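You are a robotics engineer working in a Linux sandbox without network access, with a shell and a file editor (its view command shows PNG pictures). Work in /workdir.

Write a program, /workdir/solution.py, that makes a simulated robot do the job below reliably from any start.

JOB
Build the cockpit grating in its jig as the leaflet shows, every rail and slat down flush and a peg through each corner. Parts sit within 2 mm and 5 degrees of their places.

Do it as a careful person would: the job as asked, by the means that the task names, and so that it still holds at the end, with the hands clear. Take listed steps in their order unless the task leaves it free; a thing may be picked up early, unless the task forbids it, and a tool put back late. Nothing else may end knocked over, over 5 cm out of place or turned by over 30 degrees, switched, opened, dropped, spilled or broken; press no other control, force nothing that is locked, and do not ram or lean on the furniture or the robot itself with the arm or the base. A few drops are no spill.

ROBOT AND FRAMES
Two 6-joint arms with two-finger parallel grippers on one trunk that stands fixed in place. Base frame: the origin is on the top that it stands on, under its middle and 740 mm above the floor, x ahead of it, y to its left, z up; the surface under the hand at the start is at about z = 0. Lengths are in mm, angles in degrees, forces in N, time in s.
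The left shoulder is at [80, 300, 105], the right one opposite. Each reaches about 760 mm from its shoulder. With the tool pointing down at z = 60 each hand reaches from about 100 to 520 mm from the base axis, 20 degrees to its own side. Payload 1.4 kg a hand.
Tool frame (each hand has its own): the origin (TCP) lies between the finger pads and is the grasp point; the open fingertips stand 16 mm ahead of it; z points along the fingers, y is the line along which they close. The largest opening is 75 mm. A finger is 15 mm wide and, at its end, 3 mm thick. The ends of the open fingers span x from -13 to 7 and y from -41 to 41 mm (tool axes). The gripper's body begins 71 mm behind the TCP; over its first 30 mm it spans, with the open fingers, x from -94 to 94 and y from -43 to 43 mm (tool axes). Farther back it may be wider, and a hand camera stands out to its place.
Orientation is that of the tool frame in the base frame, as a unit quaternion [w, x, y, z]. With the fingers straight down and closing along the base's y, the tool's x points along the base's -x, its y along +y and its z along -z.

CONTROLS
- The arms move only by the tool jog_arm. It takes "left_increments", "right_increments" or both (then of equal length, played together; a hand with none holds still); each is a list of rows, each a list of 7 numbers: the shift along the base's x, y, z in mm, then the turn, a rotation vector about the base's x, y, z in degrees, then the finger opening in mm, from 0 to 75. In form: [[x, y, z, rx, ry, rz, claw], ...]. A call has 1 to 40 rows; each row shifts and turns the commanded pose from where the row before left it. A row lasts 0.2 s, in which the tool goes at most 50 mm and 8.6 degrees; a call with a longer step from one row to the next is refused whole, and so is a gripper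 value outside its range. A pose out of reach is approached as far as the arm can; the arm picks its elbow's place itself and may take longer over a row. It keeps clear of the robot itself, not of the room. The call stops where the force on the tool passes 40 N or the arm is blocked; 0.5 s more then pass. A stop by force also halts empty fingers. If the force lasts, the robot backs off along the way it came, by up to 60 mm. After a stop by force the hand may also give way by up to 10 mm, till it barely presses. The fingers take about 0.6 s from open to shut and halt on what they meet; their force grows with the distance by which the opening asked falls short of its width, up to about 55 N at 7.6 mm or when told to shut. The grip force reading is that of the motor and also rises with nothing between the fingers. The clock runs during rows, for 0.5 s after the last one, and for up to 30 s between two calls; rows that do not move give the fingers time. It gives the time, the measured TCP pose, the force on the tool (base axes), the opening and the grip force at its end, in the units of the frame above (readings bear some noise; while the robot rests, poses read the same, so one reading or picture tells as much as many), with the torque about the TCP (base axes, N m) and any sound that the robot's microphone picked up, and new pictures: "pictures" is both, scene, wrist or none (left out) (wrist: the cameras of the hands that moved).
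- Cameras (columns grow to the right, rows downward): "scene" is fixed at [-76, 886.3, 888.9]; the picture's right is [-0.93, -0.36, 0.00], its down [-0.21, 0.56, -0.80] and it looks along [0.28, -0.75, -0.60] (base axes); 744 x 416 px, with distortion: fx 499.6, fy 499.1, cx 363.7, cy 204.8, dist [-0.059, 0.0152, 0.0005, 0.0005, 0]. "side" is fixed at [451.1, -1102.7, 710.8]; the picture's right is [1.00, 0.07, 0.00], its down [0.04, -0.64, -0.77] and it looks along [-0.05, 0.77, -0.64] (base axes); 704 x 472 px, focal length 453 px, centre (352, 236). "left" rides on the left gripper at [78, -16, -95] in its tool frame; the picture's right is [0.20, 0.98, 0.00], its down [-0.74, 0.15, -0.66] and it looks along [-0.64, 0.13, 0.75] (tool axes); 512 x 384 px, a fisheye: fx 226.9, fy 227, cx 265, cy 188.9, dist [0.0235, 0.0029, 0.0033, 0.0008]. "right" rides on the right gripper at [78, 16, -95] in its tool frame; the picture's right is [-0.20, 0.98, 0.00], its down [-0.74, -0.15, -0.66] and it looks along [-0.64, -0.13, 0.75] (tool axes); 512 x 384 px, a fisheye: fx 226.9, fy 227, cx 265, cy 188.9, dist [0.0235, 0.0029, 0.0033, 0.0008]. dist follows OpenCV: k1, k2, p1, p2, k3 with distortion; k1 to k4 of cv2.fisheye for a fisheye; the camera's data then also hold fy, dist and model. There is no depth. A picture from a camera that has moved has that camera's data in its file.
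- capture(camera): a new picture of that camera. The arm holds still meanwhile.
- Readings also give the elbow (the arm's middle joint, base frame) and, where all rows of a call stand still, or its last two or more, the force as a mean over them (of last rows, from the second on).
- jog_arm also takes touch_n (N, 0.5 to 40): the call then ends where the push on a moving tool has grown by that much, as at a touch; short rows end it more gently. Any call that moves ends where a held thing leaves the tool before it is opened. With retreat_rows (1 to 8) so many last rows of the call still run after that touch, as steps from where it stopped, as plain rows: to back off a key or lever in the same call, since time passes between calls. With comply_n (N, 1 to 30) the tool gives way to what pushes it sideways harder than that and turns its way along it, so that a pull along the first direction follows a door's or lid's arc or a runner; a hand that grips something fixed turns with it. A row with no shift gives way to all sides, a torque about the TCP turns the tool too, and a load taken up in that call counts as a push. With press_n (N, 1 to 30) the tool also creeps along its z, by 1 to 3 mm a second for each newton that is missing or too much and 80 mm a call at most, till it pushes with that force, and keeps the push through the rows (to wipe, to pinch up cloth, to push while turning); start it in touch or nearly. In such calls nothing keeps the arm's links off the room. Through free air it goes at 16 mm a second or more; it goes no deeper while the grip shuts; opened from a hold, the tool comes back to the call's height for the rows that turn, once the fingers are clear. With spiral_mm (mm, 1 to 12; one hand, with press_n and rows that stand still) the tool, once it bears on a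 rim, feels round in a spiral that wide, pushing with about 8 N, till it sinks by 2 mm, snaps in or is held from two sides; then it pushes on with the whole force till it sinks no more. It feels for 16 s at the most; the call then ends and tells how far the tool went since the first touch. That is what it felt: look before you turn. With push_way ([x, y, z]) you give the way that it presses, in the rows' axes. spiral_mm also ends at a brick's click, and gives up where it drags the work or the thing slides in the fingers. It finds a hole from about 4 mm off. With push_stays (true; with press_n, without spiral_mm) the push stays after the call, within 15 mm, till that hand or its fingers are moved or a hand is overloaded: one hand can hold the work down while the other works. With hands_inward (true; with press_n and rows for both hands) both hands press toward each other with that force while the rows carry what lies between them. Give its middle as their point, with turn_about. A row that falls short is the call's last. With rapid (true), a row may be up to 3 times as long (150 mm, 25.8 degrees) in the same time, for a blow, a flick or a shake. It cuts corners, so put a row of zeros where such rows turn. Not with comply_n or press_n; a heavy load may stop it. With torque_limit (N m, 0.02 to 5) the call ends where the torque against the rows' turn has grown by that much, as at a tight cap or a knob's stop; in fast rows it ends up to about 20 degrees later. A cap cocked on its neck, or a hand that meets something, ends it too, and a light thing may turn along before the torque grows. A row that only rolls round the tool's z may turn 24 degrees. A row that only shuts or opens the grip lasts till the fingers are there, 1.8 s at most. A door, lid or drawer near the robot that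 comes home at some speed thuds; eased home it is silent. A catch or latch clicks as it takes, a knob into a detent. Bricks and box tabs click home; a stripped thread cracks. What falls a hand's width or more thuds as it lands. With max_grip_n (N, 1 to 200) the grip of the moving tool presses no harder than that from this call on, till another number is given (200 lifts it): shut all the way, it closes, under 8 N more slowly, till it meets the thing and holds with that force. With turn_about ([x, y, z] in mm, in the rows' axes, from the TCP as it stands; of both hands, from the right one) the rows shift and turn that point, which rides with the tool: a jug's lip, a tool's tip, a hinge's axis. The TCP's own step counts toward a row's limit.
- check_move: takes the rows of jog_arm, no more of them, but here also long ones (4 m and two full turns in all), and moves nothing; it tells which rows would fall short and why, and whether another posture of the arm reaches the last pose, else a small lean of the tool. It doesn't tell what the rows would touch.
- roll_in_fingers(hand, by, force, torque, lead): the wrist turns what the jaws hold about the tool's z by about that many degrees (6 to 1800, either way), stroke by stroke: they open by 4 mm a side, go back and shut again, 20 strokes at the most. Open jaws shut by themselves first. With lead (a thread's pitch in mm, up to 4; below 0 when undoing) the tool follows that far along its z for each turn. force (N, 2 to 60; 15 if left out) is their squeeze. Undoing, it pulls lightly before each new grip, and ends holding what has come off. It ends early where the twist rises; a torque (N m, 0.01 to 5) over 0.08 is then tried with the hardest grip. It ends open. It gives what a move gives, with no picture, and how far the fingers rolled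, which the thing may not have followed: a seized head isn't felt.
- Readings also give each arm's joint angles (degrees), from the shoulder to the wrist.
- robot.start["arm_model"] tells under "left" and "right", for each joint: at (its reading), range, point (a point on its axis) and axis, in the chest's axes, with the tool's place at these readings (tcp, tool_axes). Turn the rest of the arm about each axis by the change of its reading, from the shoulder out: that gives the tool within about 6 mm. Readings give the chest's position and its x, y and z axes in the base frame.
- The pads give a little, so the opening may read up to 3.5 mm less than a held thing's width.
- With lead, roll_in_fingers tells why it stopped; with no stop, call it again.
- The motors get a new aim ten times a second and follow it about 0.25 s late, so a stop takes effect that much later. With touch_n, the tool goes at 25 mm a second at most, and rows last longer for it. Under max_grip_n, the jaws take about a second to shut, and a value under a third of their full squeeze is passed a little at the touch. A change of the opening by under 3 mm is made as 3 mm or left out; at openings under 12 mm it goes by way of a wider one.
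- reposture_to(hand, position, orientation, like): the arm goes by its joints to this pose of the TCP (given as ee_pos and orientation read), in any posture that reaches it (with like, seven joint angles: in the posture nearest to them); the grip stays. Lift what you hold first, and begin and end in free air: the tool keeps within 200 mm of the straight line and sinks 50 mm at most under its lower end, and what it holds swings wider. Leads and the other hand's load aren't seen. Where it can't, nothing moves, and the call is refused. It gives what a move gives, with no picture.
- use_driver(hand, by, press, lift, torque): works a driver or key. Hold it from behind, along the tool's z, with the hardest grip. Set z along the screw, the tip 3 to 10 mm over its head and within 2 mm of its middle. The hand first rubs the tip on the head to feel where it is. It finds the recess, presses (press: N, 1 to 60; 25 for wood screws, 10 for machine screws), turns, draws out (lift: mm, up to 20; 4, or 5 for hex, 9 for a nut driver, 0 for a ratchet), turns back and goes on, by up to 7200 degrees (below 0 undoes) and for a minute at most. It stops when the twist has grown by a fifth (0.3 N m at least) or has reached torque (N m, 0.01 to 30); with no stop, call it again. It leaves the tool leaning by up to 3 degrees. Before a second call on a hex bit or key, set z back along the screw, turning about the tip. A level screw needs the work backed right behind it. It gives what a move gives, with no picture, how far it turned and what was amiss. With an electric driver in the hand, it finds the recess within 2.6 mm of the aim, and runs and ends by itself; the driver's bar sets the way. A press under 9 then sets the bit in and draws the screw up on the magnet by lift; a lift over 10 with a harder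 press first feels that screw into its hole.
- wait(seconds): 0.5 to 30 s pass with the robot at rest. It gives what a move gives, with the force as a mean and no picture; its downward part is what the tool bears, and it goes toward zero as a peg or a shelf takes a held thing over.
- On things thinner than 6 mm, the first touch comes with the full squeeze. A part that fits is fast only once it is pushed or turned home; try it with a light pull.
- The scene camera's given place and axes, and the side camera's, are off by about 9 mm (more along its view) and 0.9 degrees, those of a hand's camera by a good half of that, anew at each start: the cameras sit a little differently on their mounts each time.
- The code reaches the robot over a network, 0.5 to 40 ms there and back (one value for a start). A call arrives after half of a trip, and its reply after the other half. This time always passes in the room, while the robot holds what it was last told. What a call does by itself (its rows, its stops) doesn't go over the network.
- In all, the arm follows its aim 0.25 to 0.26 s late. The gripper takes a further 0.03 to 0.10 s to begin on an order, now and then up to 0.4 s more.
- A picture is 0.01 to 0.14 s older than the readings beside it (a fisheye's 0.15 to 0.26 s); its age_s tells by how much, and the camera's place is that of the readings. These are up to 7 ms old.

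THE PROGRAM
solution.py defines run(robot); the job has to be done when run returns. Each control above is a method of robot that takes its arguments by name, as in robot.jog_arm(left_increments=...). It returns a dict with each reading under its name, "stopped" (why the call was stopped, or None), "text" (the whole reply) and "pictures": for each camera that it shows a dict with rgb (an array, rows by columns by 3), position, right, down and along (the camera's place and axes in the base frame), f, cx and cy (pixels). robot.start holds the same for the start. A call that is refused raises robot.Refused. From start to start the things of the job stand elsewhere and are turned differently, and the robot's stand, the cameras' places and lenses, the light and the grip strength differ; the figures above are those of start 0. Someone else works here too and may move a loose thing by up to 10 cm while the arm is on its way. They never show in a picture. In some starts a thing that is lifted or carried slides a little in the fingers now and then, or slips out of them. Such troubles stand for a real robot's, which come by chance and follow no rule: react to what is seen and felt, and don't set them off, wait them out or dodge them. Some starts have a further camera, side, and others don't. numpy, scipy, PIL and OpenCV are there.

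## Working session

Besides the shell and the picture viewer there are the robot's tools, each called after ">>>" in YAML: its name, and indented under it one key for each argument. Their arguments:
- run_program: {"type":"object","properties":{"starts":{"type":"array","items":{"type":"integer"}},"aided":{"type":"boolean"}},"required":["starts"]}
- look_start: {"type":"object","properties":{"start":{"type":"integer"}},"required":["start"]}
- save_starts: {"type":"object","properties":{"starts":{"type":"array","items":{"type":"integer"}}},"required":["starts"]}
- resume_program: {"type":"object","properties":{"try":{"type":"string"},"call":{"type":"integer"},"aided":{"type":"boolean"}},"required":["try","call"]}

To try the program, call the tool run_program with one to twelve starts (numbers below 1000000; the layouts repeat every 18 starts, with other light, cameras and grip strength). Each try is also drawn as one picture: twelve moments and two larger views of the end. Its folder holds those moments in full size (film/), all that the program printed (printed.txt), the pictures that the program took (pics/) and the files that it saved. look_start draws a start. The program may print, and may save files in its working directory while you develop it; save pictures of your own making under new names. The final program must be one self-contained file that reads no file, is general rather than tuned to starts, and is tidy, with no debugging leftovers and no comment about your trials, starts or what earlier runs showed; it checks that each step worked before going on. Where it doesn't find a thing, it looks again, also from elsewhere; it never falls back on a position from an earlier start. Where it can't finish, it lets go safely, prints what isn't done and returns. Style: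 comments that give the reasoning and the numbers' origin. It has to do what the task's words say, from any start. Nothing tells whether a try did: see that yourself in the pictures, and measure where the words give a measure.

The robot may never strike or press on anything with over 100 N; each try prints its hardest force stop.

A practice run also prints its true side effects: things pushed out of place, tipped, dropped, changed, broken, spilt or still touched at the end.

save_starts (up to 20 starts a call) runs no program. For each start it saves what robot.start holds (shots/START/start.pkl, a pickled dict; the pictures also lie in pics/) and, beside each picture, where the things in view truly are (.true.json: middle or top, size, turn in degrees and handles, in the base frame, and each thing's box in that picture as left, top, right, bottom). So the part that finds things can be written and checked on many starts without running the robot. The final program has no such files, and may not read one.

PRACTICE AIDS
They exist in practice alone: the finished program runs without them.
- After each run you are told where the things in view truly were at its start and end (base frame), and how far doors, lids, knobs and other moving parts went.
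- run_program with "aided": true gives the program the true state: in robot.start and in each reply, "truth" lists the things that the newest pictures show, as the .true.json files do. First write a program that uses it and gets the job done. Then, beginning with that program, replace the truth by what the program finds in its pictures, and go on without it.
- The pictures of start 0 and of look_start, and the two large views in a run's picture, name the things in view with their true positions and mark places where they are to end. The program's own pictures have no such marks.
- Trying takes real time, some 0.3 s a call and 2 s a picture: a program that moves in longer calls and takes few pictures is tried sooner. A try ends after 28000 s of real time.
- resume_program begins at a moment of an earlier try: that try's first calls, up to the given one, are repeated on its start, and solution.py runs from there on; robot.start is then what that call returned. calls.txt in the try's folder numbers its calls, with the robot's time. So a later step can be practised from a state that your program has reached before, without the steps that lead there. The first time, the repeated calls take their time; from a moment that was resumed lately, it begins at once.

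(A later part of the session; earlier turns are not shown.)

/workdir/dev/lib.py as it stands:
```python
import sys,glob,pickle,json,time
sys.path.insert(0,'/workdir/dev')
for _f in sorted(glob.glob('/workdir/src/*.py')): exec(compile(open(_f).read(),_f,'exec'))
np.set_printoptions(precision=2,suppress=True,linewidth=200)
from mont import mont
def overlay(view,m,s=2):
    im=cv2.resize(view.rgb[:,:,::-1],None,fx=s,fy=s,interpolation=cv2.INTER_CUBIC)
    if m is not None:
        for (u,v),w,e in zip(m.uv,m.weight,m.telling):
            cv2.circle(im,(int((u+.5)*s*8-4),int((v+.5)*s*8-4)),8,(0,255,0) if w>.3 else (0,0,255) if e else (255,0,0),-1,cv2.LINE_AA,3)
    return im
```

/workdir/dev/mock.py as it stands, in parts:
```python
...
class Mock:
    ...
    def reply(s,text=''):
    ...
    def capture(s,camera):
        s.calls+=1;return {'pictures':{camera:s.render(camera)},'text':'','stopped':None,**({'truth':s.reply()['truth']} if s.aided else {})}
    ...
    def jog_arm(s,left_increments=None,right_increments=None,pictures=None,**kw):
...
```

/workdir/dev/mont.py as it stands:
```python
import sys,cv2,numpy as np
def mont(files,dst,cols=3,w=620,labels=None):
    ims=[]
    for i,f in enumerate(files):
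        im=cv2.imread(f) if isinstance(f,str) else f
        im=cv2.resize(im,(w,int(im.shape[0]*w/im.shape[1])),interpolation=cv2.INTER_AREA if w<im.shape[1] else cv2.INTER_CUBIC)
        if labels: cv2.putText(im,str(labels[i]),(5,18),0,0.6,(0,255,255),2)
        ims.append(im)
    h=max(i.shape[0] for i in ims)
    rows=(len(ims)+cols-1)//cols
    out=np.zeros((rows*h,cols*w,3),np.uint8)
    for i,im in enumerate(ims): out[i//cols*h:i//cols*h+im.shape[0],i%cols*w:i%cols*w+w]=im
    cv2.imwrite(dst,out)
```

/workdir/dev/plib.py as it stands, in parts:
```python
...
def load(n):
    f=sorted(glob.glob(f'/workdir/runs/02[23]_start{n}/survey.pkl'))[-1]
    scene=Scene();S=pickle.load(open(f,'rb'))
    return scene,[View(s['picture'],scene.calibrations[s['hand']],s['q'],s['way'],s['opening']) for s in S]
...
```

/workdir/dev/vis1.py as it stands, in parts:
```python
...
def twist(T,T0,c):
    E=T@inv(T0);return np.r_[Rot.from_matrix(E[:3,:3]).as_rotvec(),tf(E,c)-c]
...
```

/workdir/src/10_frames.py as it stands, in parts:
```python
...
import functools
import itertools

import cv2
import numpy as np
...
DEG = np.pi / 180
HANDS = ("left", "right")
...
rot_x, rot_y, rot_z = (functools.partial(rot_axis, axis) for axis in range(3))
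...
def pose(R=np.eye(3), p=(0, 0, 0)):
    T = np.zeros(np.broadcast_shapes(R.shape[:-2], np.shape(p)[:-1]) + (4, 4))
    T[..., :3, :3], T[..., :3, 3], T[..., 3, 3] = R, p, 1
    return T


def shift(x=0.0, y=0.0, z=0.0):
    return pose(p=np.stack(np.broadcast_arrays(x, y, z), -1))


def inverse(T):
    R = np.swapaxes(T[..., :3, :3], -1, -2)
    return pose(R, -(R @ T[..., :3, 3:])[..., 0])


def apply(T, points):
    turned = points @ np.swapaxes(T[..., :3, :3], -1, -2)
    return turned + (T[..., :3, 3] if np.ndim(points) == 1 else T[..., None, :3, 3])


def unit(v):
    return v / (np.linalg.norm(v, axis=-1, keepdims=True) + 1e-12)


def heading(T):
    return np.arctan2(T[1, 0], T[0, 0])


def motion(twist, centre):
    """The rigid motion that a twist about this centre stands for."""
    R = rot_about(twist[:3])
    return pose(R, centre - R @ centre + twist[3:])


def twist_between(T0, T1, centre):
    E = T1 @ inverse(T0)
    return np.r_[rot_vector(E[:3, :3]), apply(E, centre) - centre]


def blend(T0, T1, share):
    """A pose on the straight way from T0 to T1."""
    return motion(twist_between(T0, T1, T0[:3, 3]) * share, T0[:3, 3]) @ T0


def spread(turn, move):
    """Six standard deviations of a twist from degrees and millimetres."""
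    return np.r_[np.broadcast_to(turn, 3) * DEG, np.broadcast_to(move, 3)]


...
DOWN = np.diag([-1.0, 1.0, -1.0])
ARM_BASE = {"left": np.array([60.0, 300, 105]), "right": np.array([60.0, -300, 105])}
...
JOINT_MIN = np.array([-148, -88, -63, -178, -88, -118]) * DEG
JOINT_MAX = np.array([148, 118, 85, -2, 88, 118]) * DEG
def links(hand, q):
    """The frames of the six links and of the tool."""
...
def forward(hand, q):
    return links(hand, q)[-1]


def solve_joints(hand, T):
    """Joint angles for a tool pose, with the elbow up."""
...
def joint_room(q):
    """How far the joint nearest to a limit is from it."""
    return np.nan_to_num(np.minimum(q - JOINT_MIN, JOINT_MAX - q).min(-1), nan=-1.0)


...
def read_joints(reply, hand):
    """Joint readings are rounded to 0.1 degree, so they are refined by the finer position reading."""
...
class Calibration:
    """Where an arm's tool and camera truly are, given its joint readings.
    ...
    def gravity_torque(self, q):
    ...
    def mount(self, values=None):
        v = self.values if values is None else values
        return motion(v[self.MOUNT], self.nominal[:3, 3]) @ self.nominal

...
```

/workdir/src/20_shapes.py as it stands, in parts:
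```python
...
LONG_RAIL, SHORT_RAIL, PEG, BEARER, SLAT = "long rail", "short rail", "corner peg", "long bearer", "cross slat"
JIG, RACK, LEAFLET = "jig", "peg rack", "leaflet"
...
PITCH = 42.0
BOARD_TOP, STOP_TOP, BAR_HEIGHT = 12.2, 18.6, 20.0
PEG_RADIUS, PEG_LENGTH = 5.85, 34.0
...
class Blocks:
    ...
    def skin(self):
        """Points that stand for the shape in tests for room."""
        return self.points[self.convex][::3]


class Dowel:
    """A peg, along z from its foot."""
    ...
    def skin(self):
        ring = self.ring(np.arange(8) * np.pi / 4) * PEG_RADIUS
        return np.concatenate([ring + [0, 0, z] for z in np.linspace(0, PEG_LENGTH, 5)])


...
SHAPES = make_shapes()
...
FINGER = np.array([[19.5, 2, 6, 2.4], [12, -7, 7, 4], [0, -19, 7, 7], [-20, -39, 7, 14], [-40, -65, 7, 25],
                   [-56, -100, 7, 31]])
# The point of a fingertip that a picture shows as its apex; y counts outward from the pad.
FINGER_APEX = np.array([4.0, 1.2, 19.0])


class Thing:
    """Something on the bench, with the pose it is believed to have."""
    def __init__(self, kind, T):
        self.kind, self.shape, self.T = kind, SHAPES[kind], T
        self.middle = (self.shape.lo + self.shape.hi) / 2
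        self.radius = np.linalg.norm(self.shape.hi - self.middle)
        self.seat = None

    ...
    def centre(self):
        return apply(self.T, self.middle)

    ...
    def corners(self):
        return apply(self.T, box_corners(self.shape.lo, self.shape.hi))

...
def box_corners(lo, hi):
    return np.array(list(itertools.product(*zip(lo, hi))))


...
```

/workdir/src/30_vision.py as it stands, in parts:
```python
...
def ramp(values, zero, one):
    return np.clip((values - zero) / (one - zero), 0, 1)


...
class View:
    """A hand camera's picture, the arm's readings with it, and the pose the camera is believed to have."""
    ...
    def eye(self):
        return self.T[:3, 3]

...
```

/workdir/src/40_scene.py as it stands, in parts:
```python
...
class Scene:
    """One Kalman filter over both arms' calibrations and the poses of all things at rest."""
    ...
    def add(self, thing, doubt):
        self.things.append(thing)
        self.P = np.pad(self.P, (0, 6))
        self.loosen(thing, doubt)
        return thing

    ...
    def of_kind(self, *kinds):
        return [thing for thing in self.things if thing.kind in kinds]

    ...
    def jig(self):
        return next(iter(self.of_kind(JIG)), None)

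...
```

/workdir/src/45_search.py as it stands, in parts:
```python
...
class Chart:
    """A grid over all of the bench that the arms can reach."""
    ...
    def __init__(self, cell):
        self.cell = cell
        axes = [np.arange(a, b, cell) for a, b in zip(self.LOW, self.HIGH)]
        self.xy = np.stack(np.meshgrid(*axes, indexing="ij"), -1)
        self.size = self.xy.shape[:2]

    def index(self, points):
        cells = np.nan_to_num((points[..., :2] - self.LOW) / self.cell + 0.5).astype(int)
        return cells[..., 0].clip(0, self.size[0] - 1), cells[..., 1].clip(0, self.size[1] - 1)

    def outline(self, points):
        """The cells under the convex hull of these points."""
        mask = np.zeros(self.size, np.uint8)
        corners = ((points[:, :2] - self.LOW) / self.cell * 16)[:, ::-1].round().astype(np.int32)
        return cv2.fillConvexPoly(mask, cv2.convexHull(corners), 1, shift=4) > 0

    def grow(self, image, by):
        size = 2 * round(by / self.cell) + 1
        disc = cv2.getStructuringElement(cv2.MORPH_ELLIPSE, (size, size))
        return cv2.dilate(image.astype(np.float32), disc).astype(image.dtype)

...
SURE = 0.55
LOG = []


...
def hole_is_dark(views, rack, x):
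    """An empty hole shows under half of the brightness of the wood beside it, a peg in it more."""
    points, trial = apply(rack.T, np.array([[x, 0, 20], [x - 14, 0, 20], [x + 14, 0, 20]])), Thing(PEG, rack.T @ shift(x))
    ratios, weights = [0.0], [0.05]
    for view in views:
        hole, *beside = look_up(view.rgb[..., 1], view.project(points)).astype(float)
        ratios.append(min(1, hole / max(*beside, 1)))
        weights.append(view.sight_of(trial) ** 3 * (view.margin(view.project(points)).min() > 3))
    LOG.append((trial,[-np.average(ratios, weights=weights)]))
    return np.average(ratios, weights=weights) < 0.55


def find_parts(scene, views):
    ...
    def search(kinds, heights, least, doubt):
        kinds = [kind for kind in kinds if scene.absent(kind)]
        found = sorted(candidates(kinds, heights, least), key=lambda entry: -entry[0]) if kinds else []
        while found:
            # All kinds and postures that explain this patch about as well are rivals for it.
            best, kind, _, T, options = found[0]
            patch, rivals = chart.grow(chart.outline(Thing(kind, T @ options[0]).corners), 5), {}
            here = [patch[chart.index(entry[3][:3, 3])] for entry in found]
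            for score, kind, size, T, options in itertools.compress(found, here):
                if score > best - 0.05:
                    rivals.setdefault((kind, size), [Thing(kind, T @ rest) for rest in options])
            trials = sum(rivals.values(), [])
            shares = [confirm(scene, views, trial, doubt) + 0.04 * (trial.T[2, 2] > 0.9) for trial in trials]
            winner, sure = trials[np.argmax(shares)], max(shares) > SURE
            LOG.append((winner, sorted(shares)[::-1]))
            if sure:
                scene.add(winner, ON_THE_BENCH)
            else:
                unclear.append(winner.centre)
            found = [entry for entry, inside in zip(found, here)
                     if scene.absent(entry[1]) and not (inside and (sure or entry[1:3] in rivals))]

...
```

View /workdir/dev/layouts.png

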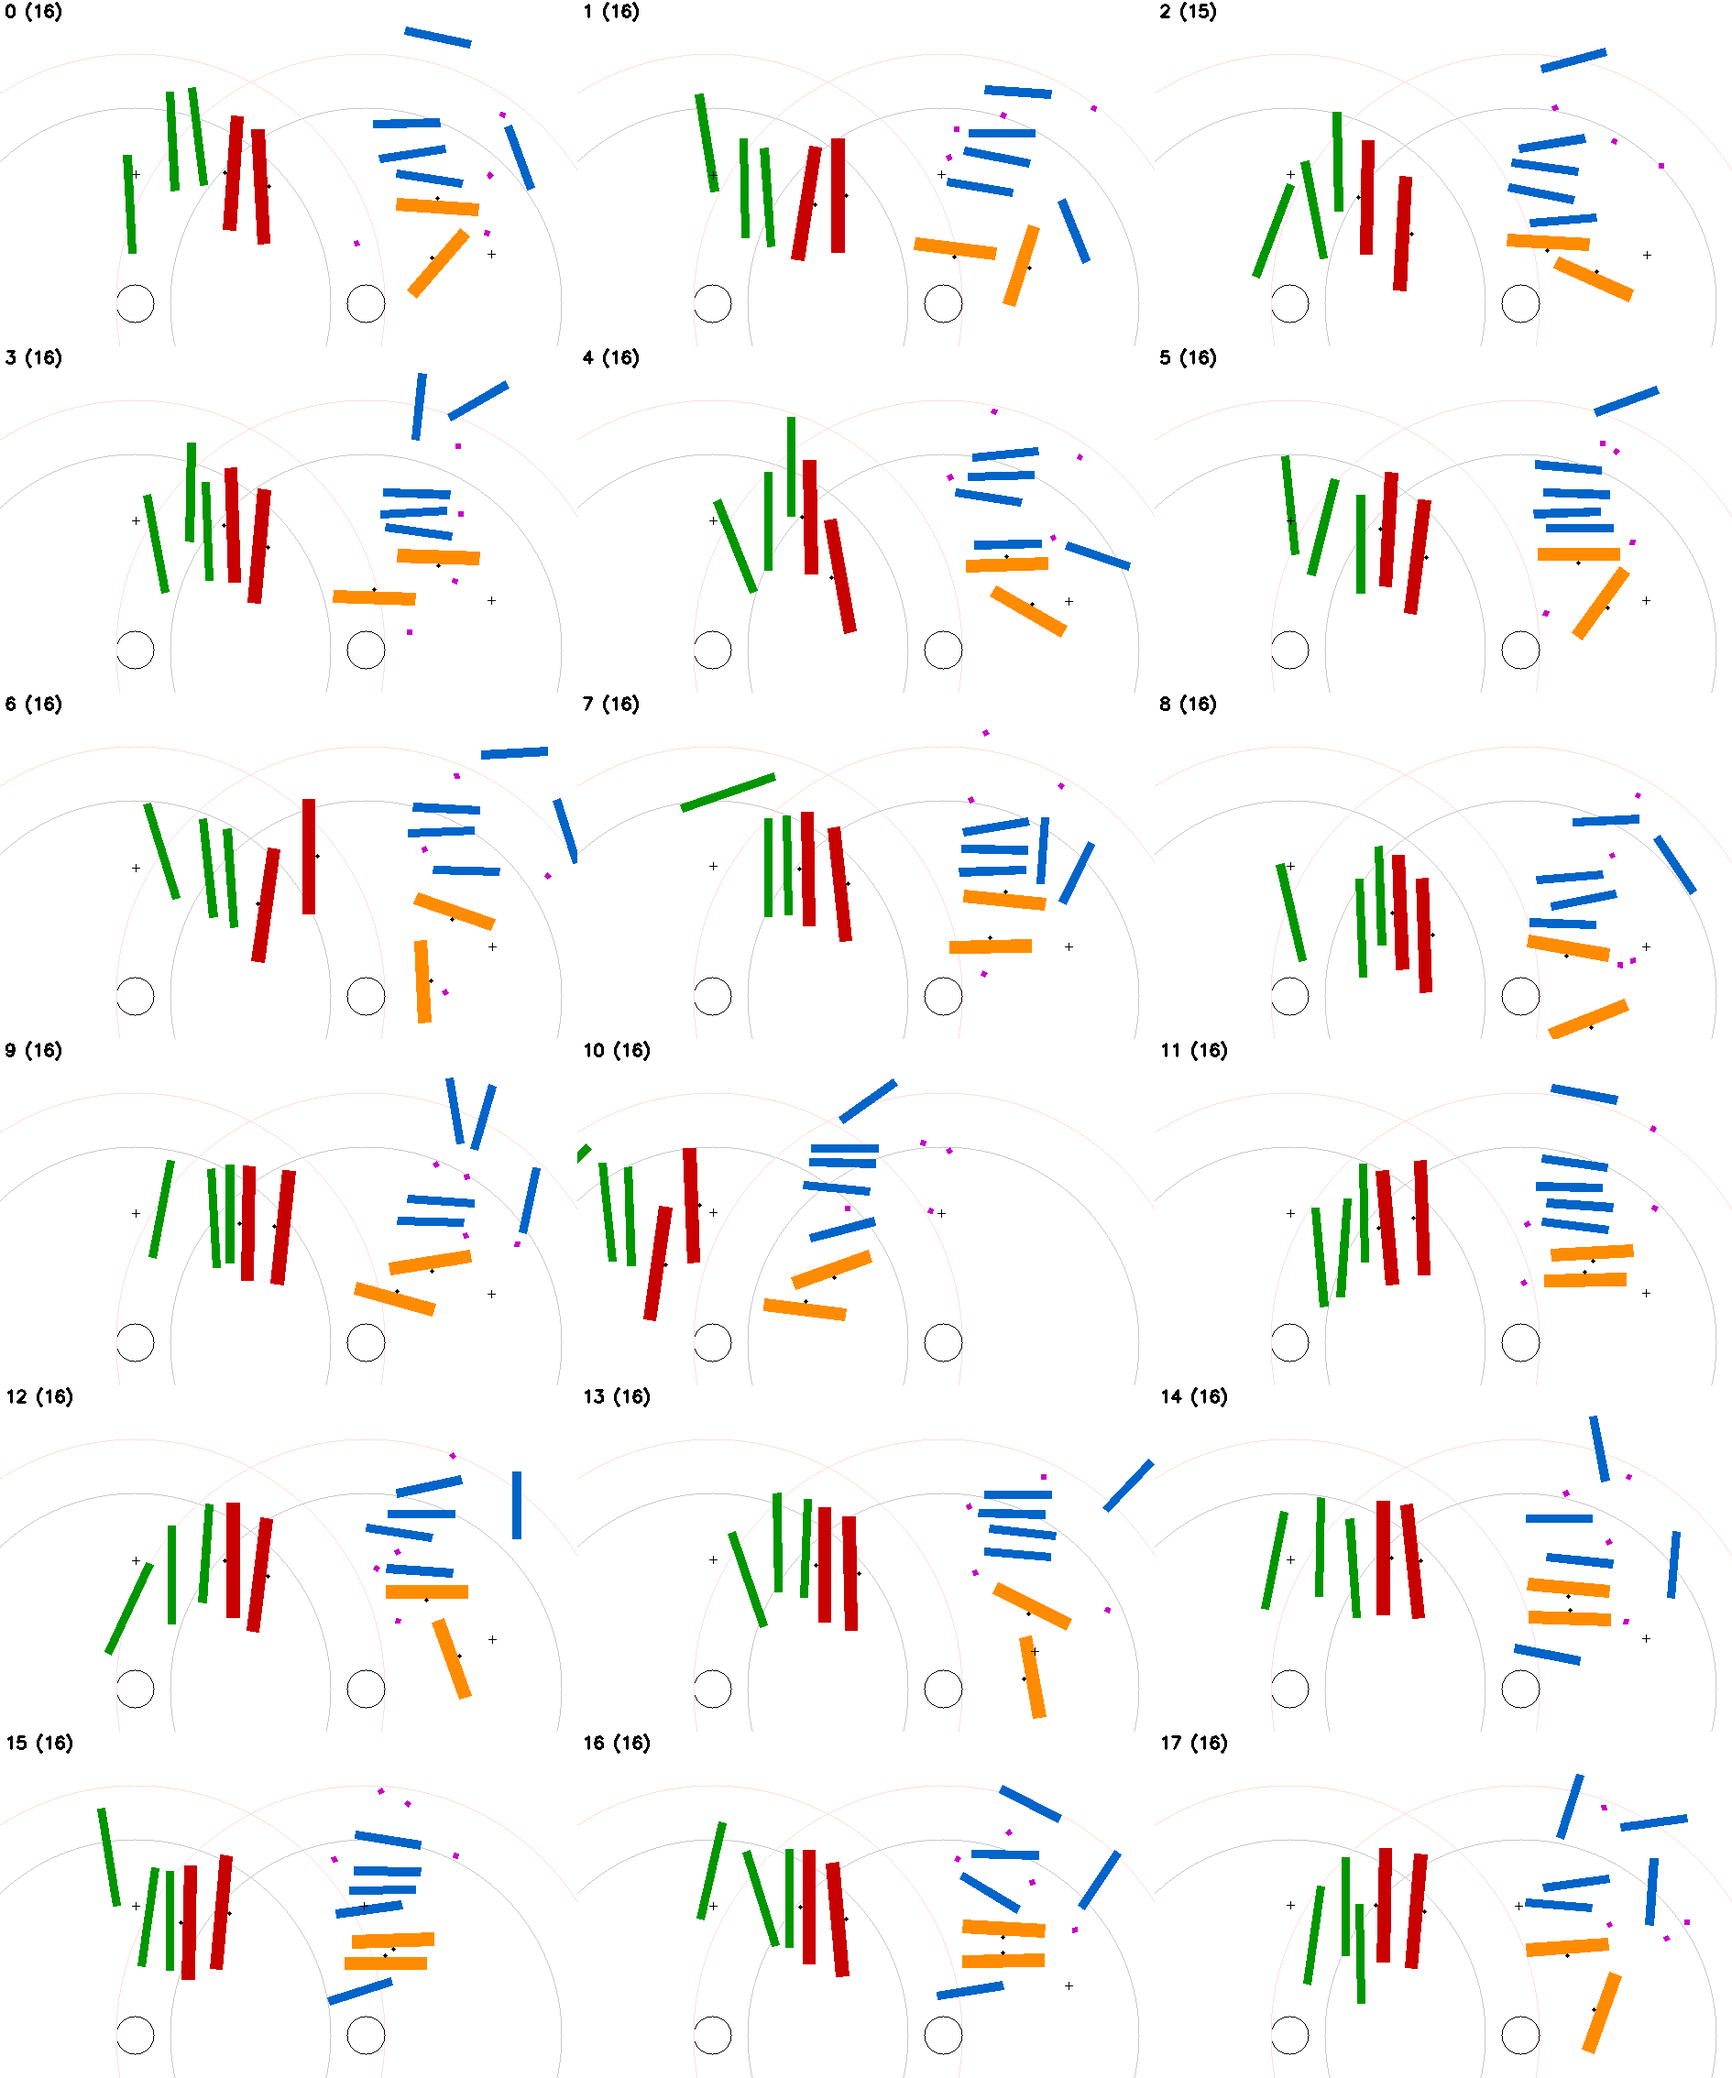

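View /workdir/start0/pics/000_scene.png

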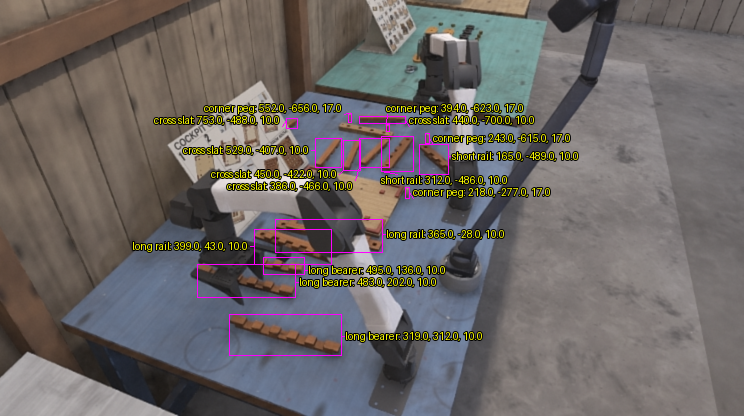

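```bash
cd /workdir && cat > src/50_arm.py <<'EOF'
# ---------------------------------------------------------------- driving an arm

class Mishap(Exception):
    """A step didn't go as planned; the job goes on from what is then seen."""


class Load:
    """A part in a hand: its pose in the frame of the hand's camera, and that pose's covariance."""

    def __init__(self, thing, grasp, width):
        self.thing, self.grasp, self.width = thing, grasp, width
        self.doubt = np.zeros((6, 6))


class Arm:
    """One arm: what it was told, what it reads and what it holds.

    The joints are springs with dry friction. A joint that moves trails its `aim` by its
    friction, to which the weight of arm and load adds a `sag` that is learnt on the way.
    """
    PLAY = 0.12 * DEG                                              # a joint's smallest useful step
    STIFFNESS = np.array([80, 80, 80, 10, 10, 10]) * 1e3           # N mm a radian, from pressing on the jig

    def __init__(self, robot, calibration):
        self.robot, self.calibration, self.hand = robot, calibration, calibration.hand
        self.reply = robot.start
        self.q = read_joints(self.reply, self.hand)
        self.aim, self.way, self.sag = self.q.copy(), np.zeros(6), np.zeros(6)
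        self.claw, self.load = min(self.opening, 75.0), None
        # By how much the last picture showed the hand to be off its calibrated pose; it holds nearby.
        self.drift = np.eye(4)

    @property
    def opening(self):
        return self.reply[self.hand + "_grip_width"]

    @property
    def tool(self):
        return self.drift @ self.calibration.tool(self.q, self.way)

    @property
    def hold(self):
        """The load's pose in the tool frame."""
        return self.calibration.mount() @ self.load.grasp

    def joints(self, T):
        return self.calibration.joints(inverse(self.drift) @ T, self.way)

    def friction(self, q):
        """How far each joint trails a slow aim; the shoulder's friction grows with the torque on it."""
        torque = abs(self.calibration.gravity_torque(q)[0] + Calibration.MEAN_TORQUE[0])
        return np.array([0.18, 0.17 + 0.056 * torque, 0.42, 0.3, 0.28, 0.25]) * DEG

    def play(self, aims, claw=None):
        """Run a row for each of these commanded joint angles."""
        if not np.isfinite(aims).all():
            raise Mishap("a pose is out of reach")
        self.claw = self.claw if claw is None else float(claw)
        chain = [self.aim]
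        for aim in np.clip(aims, JOINT_MIN - 1.5 * DEG, JOINT_MAX + 1.5 * DEG):
            chain += list(np.linspace(chain[-1], aim, 2 + int(self.length([chain[-1], aim], 46, 8)[0]))[1:])
        for first in range(0, len(chain) - 1, 40):
            chunk = chain[first:first + 41]
            rows = [[*twist[3:].tolist(), *(twist[:3] / DEG).tolist(), self.claw] for twist in self.twists(chunk)]
            self.reply = self.robot.jog_arm(**{self.hand + "_increments": rows})
            self.follow_backlash(chunk, read_joints(self.reply, self.hand))
            cut_short = self.reply["stopped"] or re.search("out of reach|would meet", self.reply["text"])
            # After a stop the robot goes on from where it is.
            self.aim = self.q.copy() if cut_short else chunk[-1]
            if self.load and self.opening < self.load.width - 5:
                raise Mishap(f"the {self.load.thing.kind} slipped out")
            if cut_short:
                raise Mishap("the arm was stopped")

    def twists(self, points):
        poses = forward(self.hand, np.array(points))
        return np.array([twist_between(a, b, a[:3, 3]) for a, b in zip(poses, poses[1:])])

    def length(self, points, stride, turn):
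        """How many rows of so many millimetres and degrees each step between these joint angles takes."""
        return (np.linalg.norm(self.twists(points).reshape(-1, 2, 3), axis=2) / [turn * DEG, stride]).max(1)

    def follow_backlash(self, aims, end):
        """Note the sense in which each joint moved last on its way to `end`."""
        trail, slack = [self.q], 1.8 * self.friction(end)
        for aim in aims[1:-1]:
            trail.append(np.clip(trail[-1], aim - self.sag - slack, aim - self.sag + slack))
        for step in np.diff([*trail, end], axis=0):
            self.way = np.clip(self.way + step / self.PLAY, -1, 1)
        self.q = end

    def paced(self, points, stride):
        """Joint angles along a polyline, one for each row, eased at both ends."""
        points = np.array([self.q, *points])
        fine = np.concatenate([np.linspace(a, b, 8, endpoint=False) for a, b in zip(points, points[1:])] + [points[-1:]])
        along = np.r_[0, np.cumsum(self.length(fine, stride, min(6.5, stride / 3)) + 1e-9)]
        pace = np.r_[0.4, np.ones(max(0, int(along[-1] - 0.5))), 0.75, 0.35]
        return np.array([np.interp(np.cumsum(pace) / pace.sum() * along[-1], along, joint) for joint in fine.T]).T

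    def follow(self, points, stride=38.0, claw=None):
        """Go along a polyline of joint angles through free air, with each aim ahead by the friction."""
        if not np.isfinite(points).all():
            raise Mishap("a pose is out of reach")
        aims, q, sense, lead = [], self.q, np.zeros(6), self.aim - self.q
        for goal in self.paced(points, stride):
            sense = np.where(np.abs(goal - q) > self.PLAY, np.sign(goal - q), sense)
            q = np.where(sense * (goal - q) > 0, goal, q)
            aims.append(q + np.where(sense, self.sag + self.friction(goal) * sense, lead))
        self.play(aims, claw)
        # Half of a miss is put down to stick and slip.
        self.sag += 0.5 * np.abs(sense) * np.clip(q - self.q, -1.5 * DEG, 1.5 * DEG)

    def glide(self, T, stride=12.0, within=np.inf):
        """Go straight to a tool pose, and correct till the fingertips are within so many millimetres of it."""
        start = self.tool
        self.follow([self.joints(blend(start, T, share)) for share in (1 / 3, 2 / 3, 1)], stride)
        for _ in range(3):
            if self.miss(T) > within:
                self.follow([self.joints(T)], stride)

    def miss(self, T):
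        """How far the fingertips, or the corners of the load, are from where they would be at this tool pose."""
        points = apply(self.hold, self.load.thing.box) if self.load else TIP[None]
        return np.linalg.norm(apply(self.tool, points) - apply(T, points), axis=1).max()

    def strain(self, q, point, force):
        """What to add to an aim so that the hand, staying at q, pushes with this force at this point."""
        frames = links(self.hand, q)
        point = apply(frames[-1] @ inverse(self.calibration.tool(q)), point)
        return np.array([T[:3, axis] @ np.cross(point - T[:3, 3], force)
                         for T, axis in zip(frames, (2, 1, 1, 1, 0, 2))]) / self.STIFFNESS

    def work(self, steps):
        """Go through steps in touch with something: each a tool pose, a point, the force there, and its rows."""
        aims = [self.aim]
        for T, point, force, rows in steps:
            q = self.joints(T)
            aims += list(np.linspace(aims[-1], q + self.sag + self.strain(q, point, force), rows + 1)[1:])
        self.play(aims[1:])

    def relax(self):
        """Stop pushing."""
        self.play(np.linspace(self.aim, self.q + self.sag, 3)[1:])

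    def grip(self, claw):
        self.play([self.aim], claw)

    def raised(self, T, height):
        """This tool pose lifted, and leant outward as little as the arm's reach demands."""
        tip = apply(T, TIP)
        axis = unit(np.cross(tip - ARM_BASE[self.hand], [0, 0, 1]))
        poses = np.array([shift(z=height) @ motion(np.r_[axis * lean * DEG, 0, 0, 0], tip) @ T for lean in range(40)])
        return poses[np.argmax(np.minimum(joint_room(self.joints(poses)), DEG))]

    def view(self):
        picture = self.robot.capture(camera=self.hand)["pictures"][self.hand]
        return View(picture, self.calibration, self.q, self.way, self.opening)
EOF
python - <<'EOF'
import re
p='/workdir/src/10_frames.py';s=open(p).read()
s=s.replace("import itertools\n","import itertools\nimport re\n",1);open(p,'w').write(s)
p='/workdir/src/20_shapes.py';s=open(p).read()
s=s.replace('''FINGER_APEX = np.array([4.0, 1.2, 19.0])
''','''FINGER_APEX = np.array([4.0, 1.2, 19.0])
# Where the shut fingers touch a flat top.
TIP = np.array([4.0, 0, 18.3])
''')
s=s.replace('''        self.middle = (self.shape.lo + self.shape.hi) / 2
''','''        self.box = box_corners(self.shape.lo, self.shape.hi)
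        self.middle = self.box.mean(0)
''').replace("return apply(self.T, box_corners(self.shape.lo, self.shape.hi))","return apply(self.T, self.box)")
open(p,'w').write(s)
p='/workdir/src/45_search.py';s=open(p).read()
s=s.replace('''        self.cell = cell
        axes = [np.arange(a, b, cell) for a, b in zip(self.LOW, self.HIGH)]
        self.xy = np.stack(np.meshgrid(*axes, indexing="ij"), -1)
        self.size = self.xy.shape[:2]
''','''        self.cell, self.size = cell, tuple(((self.HIGH - self.LOW) / cell).astype(int))

    @functools.cached_property
    def xy(self):
        return self.LOW + self.cell * np.moveaxis(np.indices(self.size), 0, -1)
''')
s=s.replace('''    def outline(self, points):
        """The cells under the convex hull of these points."""
        mask = np.zeros(self.size, np.uint8)
        corners = ((points[:, :2] - self.LOW) / self.cell * 16)[:, ::-1].round().astype(np.int32)
        return cv2.fillConvexPoly(mask, cv2.convexHull(corners), 1, shift=4) > 0
''','''    def fill(self, image, points, value):
        """Set the cells under the convex hull of these points."""
        corners = ((points[:, :2] - self.LOW) / self.cell * 16)[:, ::-1].round().astype(np.int32)
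        return cv2.fillConvexPoly(image, cv2.convexHull(corners), float(value), shift=4)

    def outline(self, points):
        return self.fill(np.zeros(self.size, np.uint8), points, 1) > 0
''')
s=s.replace("LOG = []\n","").replace("    LOG.append((trial,[-np.average(ratios, weights=weights)]))\n","").replace("            LOG.append((winner, sorted(shares)[::-1]))\n","")
open(p,'w').write(s)
EOF
cat dev/t17.py; python - <<'EOF'
exec(open('/workdir/dev/lib.py').read())
for n in [0,1,2,3,6,8,9,10,13,15]:
    th,b=pickle.load(open(f'/workdir/dev/world_{n}.pkl','rb'))
    L=[T for k,T in th if k==LEAFLET][0];J=[T for k,T in th if k==JIG][0]
    print(n,'jig',J[:2,3].round(),round(heading(J)/DEG),'leaf',L[:3,3].round(),round(heading(L)/DEG),'bench',b.min(0),b.max(0),len(b))
EOF
```

```text
exec(open('/workdir/dev/plib.py').read())
for n in map(int,sys.argv[1:]):
    scene,views=booted(n);t=time.time();LOG.clear()
    find_leaflet(scene,views);find_bench(scene,views);find_parts(scene,views)
    ok=[s[0] for k,s in LOG if s[0]>SURE];no=[(round(s[0],2),k.kind,k.centre[:2].round().tolist()) for k,s in LOG if 0<=s[0]<=SURE]
    print('start',n,'time',round(time.time()-t),'least',np.sort(ok)[:3],'margin',np.sort([s[0]-s[1] for k,s in LOG if s[0]>SURE and len(s)>1])[:2],'rejected',len(no),sorted(no)[-1:],'holes',np.array([-s[0] for k,s in LOG if s[0]<0]));compare(scene,n)
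    pickle.dump(([(k.kind,k.T) for k in scene.things],scene.bench),open(f'/workdir/dev/world_{n}.pkl','wb'))
0 jig [ 388. -191.] 0 leaf [ 604. -128.   -4.] -2 bench [ -58. -846.] [798. 450.] 9
1 jig [ 393. -192.] 0 leaf [ 601. -171.    2.] -3 bench [ -58. -862.] [806. 450.] 11
2 jig [ 345. -143.] 0 leaf [ 534. -119.   -1.] 0 bench [ -98. -830.] [758. 498.] 10
3 jig [ 397. -192.] 0 leaf [564. -50.   3.] 1 bench [ -50. -870.] [806. 450.] 11
6 jig [ 398. -290.] 0 leaf [ 624. -302.    1.] 2 bench [ -50. -966.] [806. 346.] 14
8 jig [ 285. -189.] 0 leaf [ 496. -183.   -6.] 0 bench [-162. -870.] [702. 450.] 10
9 jig [ 390. -242.] 0 leaf [ 608. -276.   -4.] 4 bench [ -58. -918.] [806. 402.] 11
10 jig [383. 209.] 0 leaf [613. 226.  -2.] -1 bench [ -58. -430.] [798. 866.] 12
13 jig [ 405. -233.] 1 leaf [ 604. -240.    6.] 0 bench [ -42. -910.] [822. 410.] 13
15 jig [396. -86.] 0 leaf [609. -92.   2.] 6 bench [ -50. -782.] [806. 570.] 13
```

View /workdir/start0/pics/000_side.png

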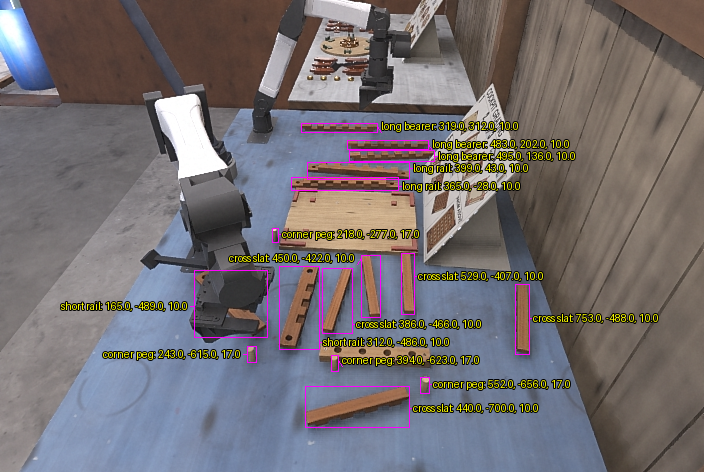

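```bash
cd /workdir && cat > src/55_room.py <<'EOF'
# ---------------------------------------------------------------- keeping clear of things

def finger_outline(heights):
    """Points round a finger at these values of the tool's z, with y = 0 on the pad; the inner ones come first."""
    x0, x1, thickness = (np.interp(heights, FINGER[::-1, 0], column) for column in FINGER[::-1, 1:].T)
    return np.concatenate([np.c_[x, thickness * outer, heights] for outer in (0, 1) for x in (x0, x1)])


def on_both_fingers(points, half_opening):
    points = points + np.multiply.outer(half_opening, [0, 1, 0])[..., None, :]
    return np.concatenate([points, points * [1, -1, 1]], -2)


FINGER_END = finger_outline(np.array([19.5, 16, 12, 6, 0, -7, -14, -22]))
FINGER_ROOT = finger_outline(np.array([-32, -44, -56]))
# The gripper's lower edges, and the camera's housing, a ball of 17 mm.
HAND_BODY = np.array([(x, y, -60) for x in np.linspace(-105, 5, 5) for y in np.linspace(-50, 50, 5) if x in (-105, 5) or abs(y) == 50]
                     + [(-105, y, -85) for y in (-50, 0, 50)], float)
CAMERA_BALL = np.r_[17 * np.eye(3), -17 * np.eye(3), [[12, 0, 12], [-40, 0, 10]]] + [0, 0, -5]
# Balls of 40 mm along the forearm and the wrist: the link, and the place in it.
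ARM_BALLS = ((2, (120, 0, 60)), (2, (180, 0, 60)), (3, (0, 0, 0)), (4, (0, 0, 0)), (5, (0, 0, -50)))
TALL = 1000


class Room:
    """Height maps of what the hands must keep clear of: a fine one for the fingers' ends, a generous one for the rest."""
    FINE, COARSE = Chart(1.5), Chart(4.0)

    def __init__(self, scene, without=None):
        self.calibrations = scene.calibrations
        blocks = []
        for thing in scene.things:
            if thing.kind == JIG:
                blocks += [apply(thing.T, box_corners(lo, hi)) for lo, hi in zip(thing.shape.los, thing.shape.his)]
            elif thing.kind == LEAFLET:
                # Nothing reaches under the card, and its stand is as long as the card's shadow and half again.
                slopes = [apply(thing.T, box_corners([-6, -214, z], [0, 214, z])) for z in np.linspace(0, 300, 21)]
                back = thing.T[:3, 0] * [1, 1, 0] * 270
                blocks += [np.r_[low, high, slopes[0] + back] for low, high in zip(slopes, slopes[1:])]
            elif thing is not without:
                blocks += self.bar_blocks(thing)
        ring = Dowel.ring(np.arange(16) * np.pi / 8)
        blocks.append(ring * 55 + [0, 0, TALL])                                 # the post between the arms
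        for base in ARM_BASE.values():
            blocks += [base * [1, 1, 0] + ring * 62 + [0, 0, TALL], base * [1, 1, 0] + box_corners([-35, -100, 0], [35, 100, 10])]
        # Other benches with things on them adjoin this one, and a wall runs behind it.
        wall = scene.bench[:, 0].max() + 25
        blocks.append(box_corners([wall, Chart.LOW[1], 0], [*Chart.HIGH, TALL]))
        self.fine, self.coarse = (self.draw(chart, blocks, scene.bench, margin)
                                  for chart, margin in ((self.FINE, 1.5), (self.COARSE, 12)))

    @staticmethod
    def bar_blocks(thing):
        """An upright part as it is, laps and all; any other as its box."""
        if thing.kind in (LONG_RAIL, SHORT_RAIL) and thing.T[2, 2] > 0.9:
            return [apply(thing.T, box_corners(lo, hi)) for lo, hi in zip(thing.shape.los, thing.shape.his)]
        return [apply(thing.T, thing.shape.skin())] if thing.kind == PEG else [thing.corners]

    @staticmethod
    def draw(chart, blocks, bench, margin):
        heights = chart.grow(chart.outline(bench), 16) * np.float32(-50) + 50
        for block in sorted(blocks, key=lambda block: block[:, 2].max()):
            chart.fill(heights, block, block[:, 2].max())
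        return chart.grow(heights, margin)

    def clear(self, points, fine=False, floor=0.0):
        """The least height of each set of points over what lies under them."""
        ground = self.fine[self.FINE.index(points)] if fine else self.coarse[self.COARSE.index(points)]
        return (points[..., 2] - np.maximum(ground, floor)).min(-1)

    def headroom(self, hand, q, tools, half_opening, floor=0.0):
        """The clearance of all of the arm but the fingers' ends."""
        calibration = self.calibrations[hand]
        body = np.r_[HAND_BODY, CAMERA_BALL + calibration.nominal[:3, 3]]
        frames = links(hand, q)
        balls = np.stack([apply(frames[link], place) for link, place in ARM_BALLS], -2)
        rims = np.concatenate([balls + step for step in ([30, 0, -40], [-30, 0, -40], [0, 30, -40], [0, -30, -40])], -2)
        # The arm doesn't stand in its own way.
        rims[..., 2] += 2 * TALL * (np.linalg.norm((rims - ARM_BASE[hand])[..., :2], axis=-1) < 80)
        parts = apply(tools, body), apply(tools, on_both_fingers(FINGER_ROOT, half_opening)), rims
        return self.clear(np.concatenate(parts, -2), floor=floor)

    def rate(self, hand, tools, widths):
        """The cost of gripping or letting go at these tool poses, infinite if impossible, and the gap for each finger."""
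        calibration = self.calibrations[hand]
        costs, gaps = np.full(len(tools), np.inf), np.zeros(len(tools))
        # The fingers come from above and close about level.
        at = np.flatnonzero((tools[:, 2, 2] < -0.4) & (np.abs(tools[:, 2, 1]) < 0.35))
        at = at[joint_room(solve_joints(hand, tools[at])) > -8 * DEG]
        q = calibration.joints(tools[at])
        spare = np.minimum(joint_room(q), joint_room(calibration.joints(shift(z=25) @ tools[at])) + 2 * DEG)
        at, q, spare = (values[spare > 2 * DEG] for values in (at, q, spare))
        tools, half = tools[at], np.broadcast_to(widths, len(costs))[at] / 2
        head = self.headroom(hand, q, tools, half + 6)
        cost = np.where(head > 2, 1.5 * ramp(spare, 16 * DEG, 2 * DEG) ** 2 + ramp(head, 16, 2), np.inf)
        # Room beside a finger and along it, the gap that this allows, and what less room would cost.
        free = self.clear(apply(tools, on_both_fingers(FINGER_END, half)), fine=True) > 1
        outer = FINGER_END[len(FINGER_END) // 2:]
        lengthwise = np.repeat([-1, 1], len(outer) // 2)[:, None] * [1, 0, 0]
        for beside, along, gap, penalty in ((4.5, 0, 3.5, np.inf), (9, 1, 5.5, 1.2), (15, 3, 9.0, 0.4)):
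            free &= self.clear(apply(tools, on_both_fingers(outer + along * lengthwise, half + beside)), fine=True) > 1
            cost[~free] += penalty
            gaps[at[free]] = gap
        costs[at] = cost
        return costs, gaps

    def clearance(self, arm, q, half_opening, floor=0.0):
        """The clearance of the whole arm and of its load at these joint angles."""
        tools = arm.calibration.tool(q)
        points = on_both_fingers(FINGER_END[::2], half_opening)
        if arm.load:
            lo, hi = arm.load.thing.shape.lo, arm.load.thing.shape.hi
            points = np.r_[points, apply(arm.hold, np.linspace(box_corners(lo, hi)[:4], box_corners(lo, hi)[4:], 11).reshape(-1, 3))]
        return np.minimum(self.headroom(arm.hand, q, tools, half_opening, floor), self.clear(apply(tools, points), floor=floor))

    def route(self, arm, goal, half_opening):
        """Joint angles to pass on the way to a goal: the best of many ways through two points drawn toward a high posture."""
        rng = np.random.default_rng(0)
        shares = np.clip(np.sort(rng.uniform(-0.4, 1.4, (250, 2, 6)), axis=1), 0, 1)
        together = rng.random(len(shares)) < 0.6
        shares[together] = shares[together][..., :1]
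        vias = arm.q + shares * (goal - arm.q)
        high = np.c_[rng.uniform(-20, 25, len(vias)), rng.uniform(-15, 20, len(vias)), rng.uniform(-30, -5, len(vias))] * DEG
        pull = rng.random((len(vias), 1, 1)) ** 2 * rng.uniform(0.5, 1, (len(vias), 2, 1))
        vias[..., 1:4] += pull * (high[:, None] - vias[..., 1:4])
        ways = np.concatenate([np.broadcast_to(arm.q, (len(vias), 1, 6)), vias, np.broadcast_to(goal, (len(vias), 1, 6))], 1)
        q = np.concatenate([np.linspace(ways[:, k], ways[:, k + 1], 14, axis=1) for k in range(3)], 1)
        # Someone may have stood a peg anywhere. The ends of the way are given, so no more room than theirs is asked.
        clear = self.clearance(arm, q, half_opening, floor=PEG_LENGTH)
        tips = apply(arm.calibration.tool(q), TIP)
        steps = np.linalg.norm(np.diff(tips, axis=1), axis=2) + 60 * np.abs(np.diff(q, axis=1)).max(2)
        gone = np.pad(np.cumsum(steps, axis=1), ((0, 0), (1, 0)))
        wanted = np.minimum(np.minimum(clear[:, :1] + 0.1 * gone, clear[:, -1:] + 0.1 * (gone[:, -1:] - gone)), 24)
        lack = (wanted - clear).max(1)
        # A load is carried low, so that it wouldn't fall far.
        best = np.argmin(40 * np.maximum(lack, 0) + gone[:, -1] + 3 * bool(arm.load) * tips[..., 2].mean(1))
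        if lack[best] > 18:
            raise Mishap("no free way")
        return ways[best, 1:]
EOF
cat > src/60_plan.py <<'EOF'
# ---------------------------------------------------------------- choosing grips and ways

def seat(x, y, yaw=0):
    return pose(rot_z(yaw * DEG), (x, y, BOARD_TOP))


# The parts' places in the jig's frame, in the leaflet's order; the rails' pockets face inward.
SEATS = {LONG_RAIL: [seat(0, 90, 180), seat(0, -90)],
         SHORT_RAIL: [seat(-132, 0, -90), seat(132, 0, 90)],
         PEG: [seat(x, y) for x in (-132, 132) for y in (-90, 90)],
         BEARER: [seat(0, k * PITCH) for k in (-1, 0, 1)],
         SLAT: [seat(k * PITCH, 0, 90) for k in range(-2, 3)]}
# What it costs to pick a part up and set it down once more, in the units of `Room.rate`.
TRIP = 2.2


def about_middle(kind, R):
    middle = Thing(kind, None).middle
    return pose(R, middle - R @ middle)


class Grips:
    """The ways to hold a kind of part: tool poses in its frame with their widths and costs, and the part's symmetries."""

    def __init__(self, kind):
        self.kind, rows = kind, []
        if kind == PEG:
            turns = [rot_x(flip) @ rot_z(yaw * DEG) for flip in (0, np.pi) for yaw in range(0, 360, 15)]
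            for pitch in (-20, -10, 0, 10, 20, 30, 40, 47):
                # The middle of the pads' ends lies on the axis, so that they hold the 14 mm that stay above the rails.
                R = rot_y(-pitch * DEG) @ DOWN
                rows.append((pose(R, [0, 0, 28.5] - R @ [0, 0, 9]), 2 * PEG_RADIUS, (abs(pitch - 10) / 45) ** 2))
        else:
            handed = kind in (LONG_RAIL, SHORT_RAIL)
            turns = [np.eye(3)] if handed else [np.eye(3), rot_z(np.pi)]
            rows = [row for k in range(4) for end in range(1 + handed)
                    for row in self.bar_grips(about_middle(kind, rot_x(k * np.pi / 2) @ rot_z(end * np.pi)), k)]
        self.poses, self.widths, self.costs = map(np.array, zip(*rows))
        self.turns = np.array([about_middle(kind, R) for R in turns])

    def bar_grips(self, face, quarters):
        """Grips on the full wood between two notches, from above the face that this turn brings up."""
        shape = SHAPES[self.kind]
        _, width, height = np.abs(face[:3, :3] @ (shape.hi - shape.lo))
        top = (BAR_HEIGHT + height) / 2
        outline = finger_outline(np.linspace(FINGER[0, 0], -10, 60))
        for pitch, (depth, weakness) in itertools.product(range(-20, 41, 10), ((17, 0), (12, 0.3), (9, 0.8), (6.5, 2.5))):
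            R = rot_y(-pitch * DEG) @ DOWN
            x, _, z = (outline @ R.T).T
            sunk = x[z < z.min() + depth]
            for along in np.array([-1.5, -0.5, 0.5, 1.5]) * PITCH:
                T = pose(R, (along - (sunk.min() + sunk.max()) / 2, 0, top - depth - z.min()))
                yield face @ T, width, weakness + 0.9 * (abs(along) > PITCH) + (abs(pitch - 5) / 45) ** 2


GRIPS = {kind: Grips(kind) for kind in SEATS}


class Planner:
    """Finds the cheapest way for a part to a seat, by way of free spots on the bench if need be.

    One arm seldom reaches both a part and the jig with the same grip: bearers lie on the other arm's
    side, rails may face the wrong way and far parts can only be taken by their near end.
    """

    def __init__(self, scene):
        self.scene, self.rng = scene, np.random.default_rng(0)
        # Where a hand's fingertips were when something went wrong, and how the hand was turned.
        self.failures = []

    def rate(self, room, hand, tools, widths):
        costs, gaps = room.rate(hand, tools, widths)
        for failed, T in self.failures:
            costs += 1.5 * (failed == hand) * (np.abs((tools - T)[:, :3] * [80, 80, 80, 1]).max((1, 2)) < 25)
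        return costs, gaps

    def table(self, room, grips, places):
        """The cost of each grip of each hand on a part at each place."""
        parts = []
        for some in np.array_split(places, 1 + len(places) * len(grips.turns) * len(grips.poses) // 12000):
            tools = some[:, None, None] @ grips.turns[:, None] @ grips.poses
            widths = np.broadcast_to(grips.widths, tools.shape[:3]).ravel()
            parts.append([self.rate(room, hand, tools.reshape(-1, 4, 4), widths)[0].reshape(tools.shape[:3]) for hand in HANDS])
        return np.concatenate(parts, 1).swapaxes(0, 1) + grips.costs / 2

    def open_seats(self, kind):
        taken = [thing.seat for thing in self.scene.of_kind(kind)]
        return [k for k in range(len(SEATS[kind])) if k not in taken]

    def seat_places(self, kind):
        """A peg is let go a little above its seat."""
        return self.scene.jig.T @ np.array(SEATS[kind])[self.open_seats(kind)] @ shift(z=4 * (kind == PEG))

    def spots(self, room, kind, count):
        """Free places on the bench, and what it costs to crowd other things there."""
        low, high = self.scene.bench.min(0), self.scene.bench.max(0)
        xy = self.rng.uniform(low + 40, high - 40, (12 * count, 2))
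        reach = np.min([np.linalg.norm(xy - base[:2], axis=1) for base in ARM_BASE.values()], axis=0)
        xy = xy[(reach > 170) & (reach < 560)]
        places = pose(rot_z(self.rng.uniform(0, 2 * np.pi, len(xy))), np.c_[xy, np.zeros(len(xy))])
        costs = self.crowding(room, kind, places)
        best = np.argsort(costs, kind="stable")[:min(count, np.isfinite(costs).sum())]
        return places[best], costs[best]

    @staticmethod
    def crowding(room, kind, places):
        half = SHAPES[kind].hi
        free = [room.clear(apply(places, np.array(list(itertools.product(
            np.linspace(-1, 1, 15) * (half[0] + spare), np.linspace(-1, 1, 4) * (half[1] + spare), [1.0]))))) > 0 for spare in (4, 20)]
        return np.where(free[0], 0.8 * ~free[1], np.inf)

    def onward(self, room, kind, count):
        """Seats and this many spots; the cost of going on from each; and of each hand's grips to the best of them."""
        grips, places = GRIPS[kind], self.seat_places(kind)
        values = np.zeros(len(places))
        table = self.table(room, grips, places).min(2) + grips.costs / 2
        if count:
            spots, crowding = self.spots(room, kind, count)
            at_spots = self.table(room, grips, spots).min(2)
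            places, table = np.r_[places, spots], np.r_[table, at_spots]
            values = np.r_[values, np.full(len(spots), np.inf)]
            for _ in range(3):
                values[-len(spots):] = TRIP + crowding + (at_spots + (table + values[:, None, None]).min(0)).min((1, 2))
        return places, values, (table + values[:, None, None]).min(0)

    def choose(self, things, aside=False):
        """The best first trip for any of these parts of one kind, to a seat or, with `aside`, to any spot; or None."""
        grips, room = GRIPS[things[0].kind], Room(self.scene)
        origins = np.array([self.table(Room(self.scene, thing), grips, thing.T[None])[0] for thing in things])
        if not np.isfinite(origins).any():
            return None
        for count in (0, 250, 900):
            places, values, onward = self.onward(room, grips.kind, count)
            total = origins + onward[:, None]
            if total.min() < (np.inf if count else TRIP + 2):
                k, hand, turn, grip = np.unravel_index(total.argmin(), total.shape)
                trip = Trip(things[k], HANDS[hand], grips.turns[turn], grips.poses[grip], grips.widths[grip], places, values)
                trip.cost = total.min()
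                return trip
        return None


class Trip:
    """A part to fetch, the hand and grip for it, and the places where it may go with the cost of going on from each."""

    def __init__(self, thing, hand, turn, grip, width, places, values):
        self.thing, self.hand, self.turn, self.grip, self.width = thing, hand, turn, grip, width
        self.places, self.values = places, values
EOF
cat > dev/t18.py <<'EOF'
exec(open('/workdir/dev/lib.py').read())
def world(n):
    th,b=pickle.load(open(f'/workdir/dev/world_{n}.pkl','rb'));s=Scene();s.bench=b
    for k,T in th: s.add(Thing(k,T),spread(.1,.3))
    return s
if __name__=='__main__':
  for n in map(int,sys.argv[1:]):
    s=world(n);pl=Planner(s);t0=time.time();out=[]
    for kind in SEATS:
        while True:
            loose=[t for t in s.of_kind(kind) if t.seat is None]
            if not loose: break
            tr=pl.choose(loose)
            if not tr: out.append(f'STUCK {kind} '+str([(t.centre[:2].round().tolist(),round(heading(t.T)/DEG)) for t in loose]));break
            g=GRIPS[kind];room=Room(s,tr.thing)
            tools=(tr.places[:,None]@g.turns@tr.grip)
            c=pl.rate(room,tr.hand,tools.reshape(-1,4,4),tr.width)[0].reshape(tools.shape[:2])+tr.values[:,None]
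            k,j=np.unravel_index(c.argmin(),c.shape);seats=pl.open_seats(kind)
            out.append(f"{kind[:1]+kind.split()[1][:1]}{tr.hand[0].upper()}{tr.cost:.1f}"+('' if k<len(seats) else '>'))
            if k<len(seats): tr.thing.seat=seats[k];tr.thing.T=s.jig.T@SEATS[kind][seats[k]]
            else: tr.thing.T=tr.places[k]@g.turns[j]
    print(n,round(time.time()-t0),'s',' '.join(out))
EOF
python dev/t18.py 0 6
```

```text
0 4 s lrR0.0 lrR0.0 srR0.1 srR0.2 cpR0.1 cpR0.1 cpR0.6 cpR3.3> cpR0.7 lbR1.4 lbL1.7 lbL2.6> lbR0.4 csR1.0 csR1.0 csR1.0 csR2.8 STUCK cross slat [([743.0, -490.0], 78)]
6 5 s lrR0.0 lrR3.8 srR0.0 srR0.4 cpR0.1 cpR0.1 cpR2.8> cpR0.4 cpR5.5> cpR0.5 lbR0.0 lbR0.6 lbL2.6> lbR0.4 csR1.0 csR1.0 csR2.5 STUCK cross slat [([493.0, -821.0], 18), ([694.0, -686.0], 93)]
```

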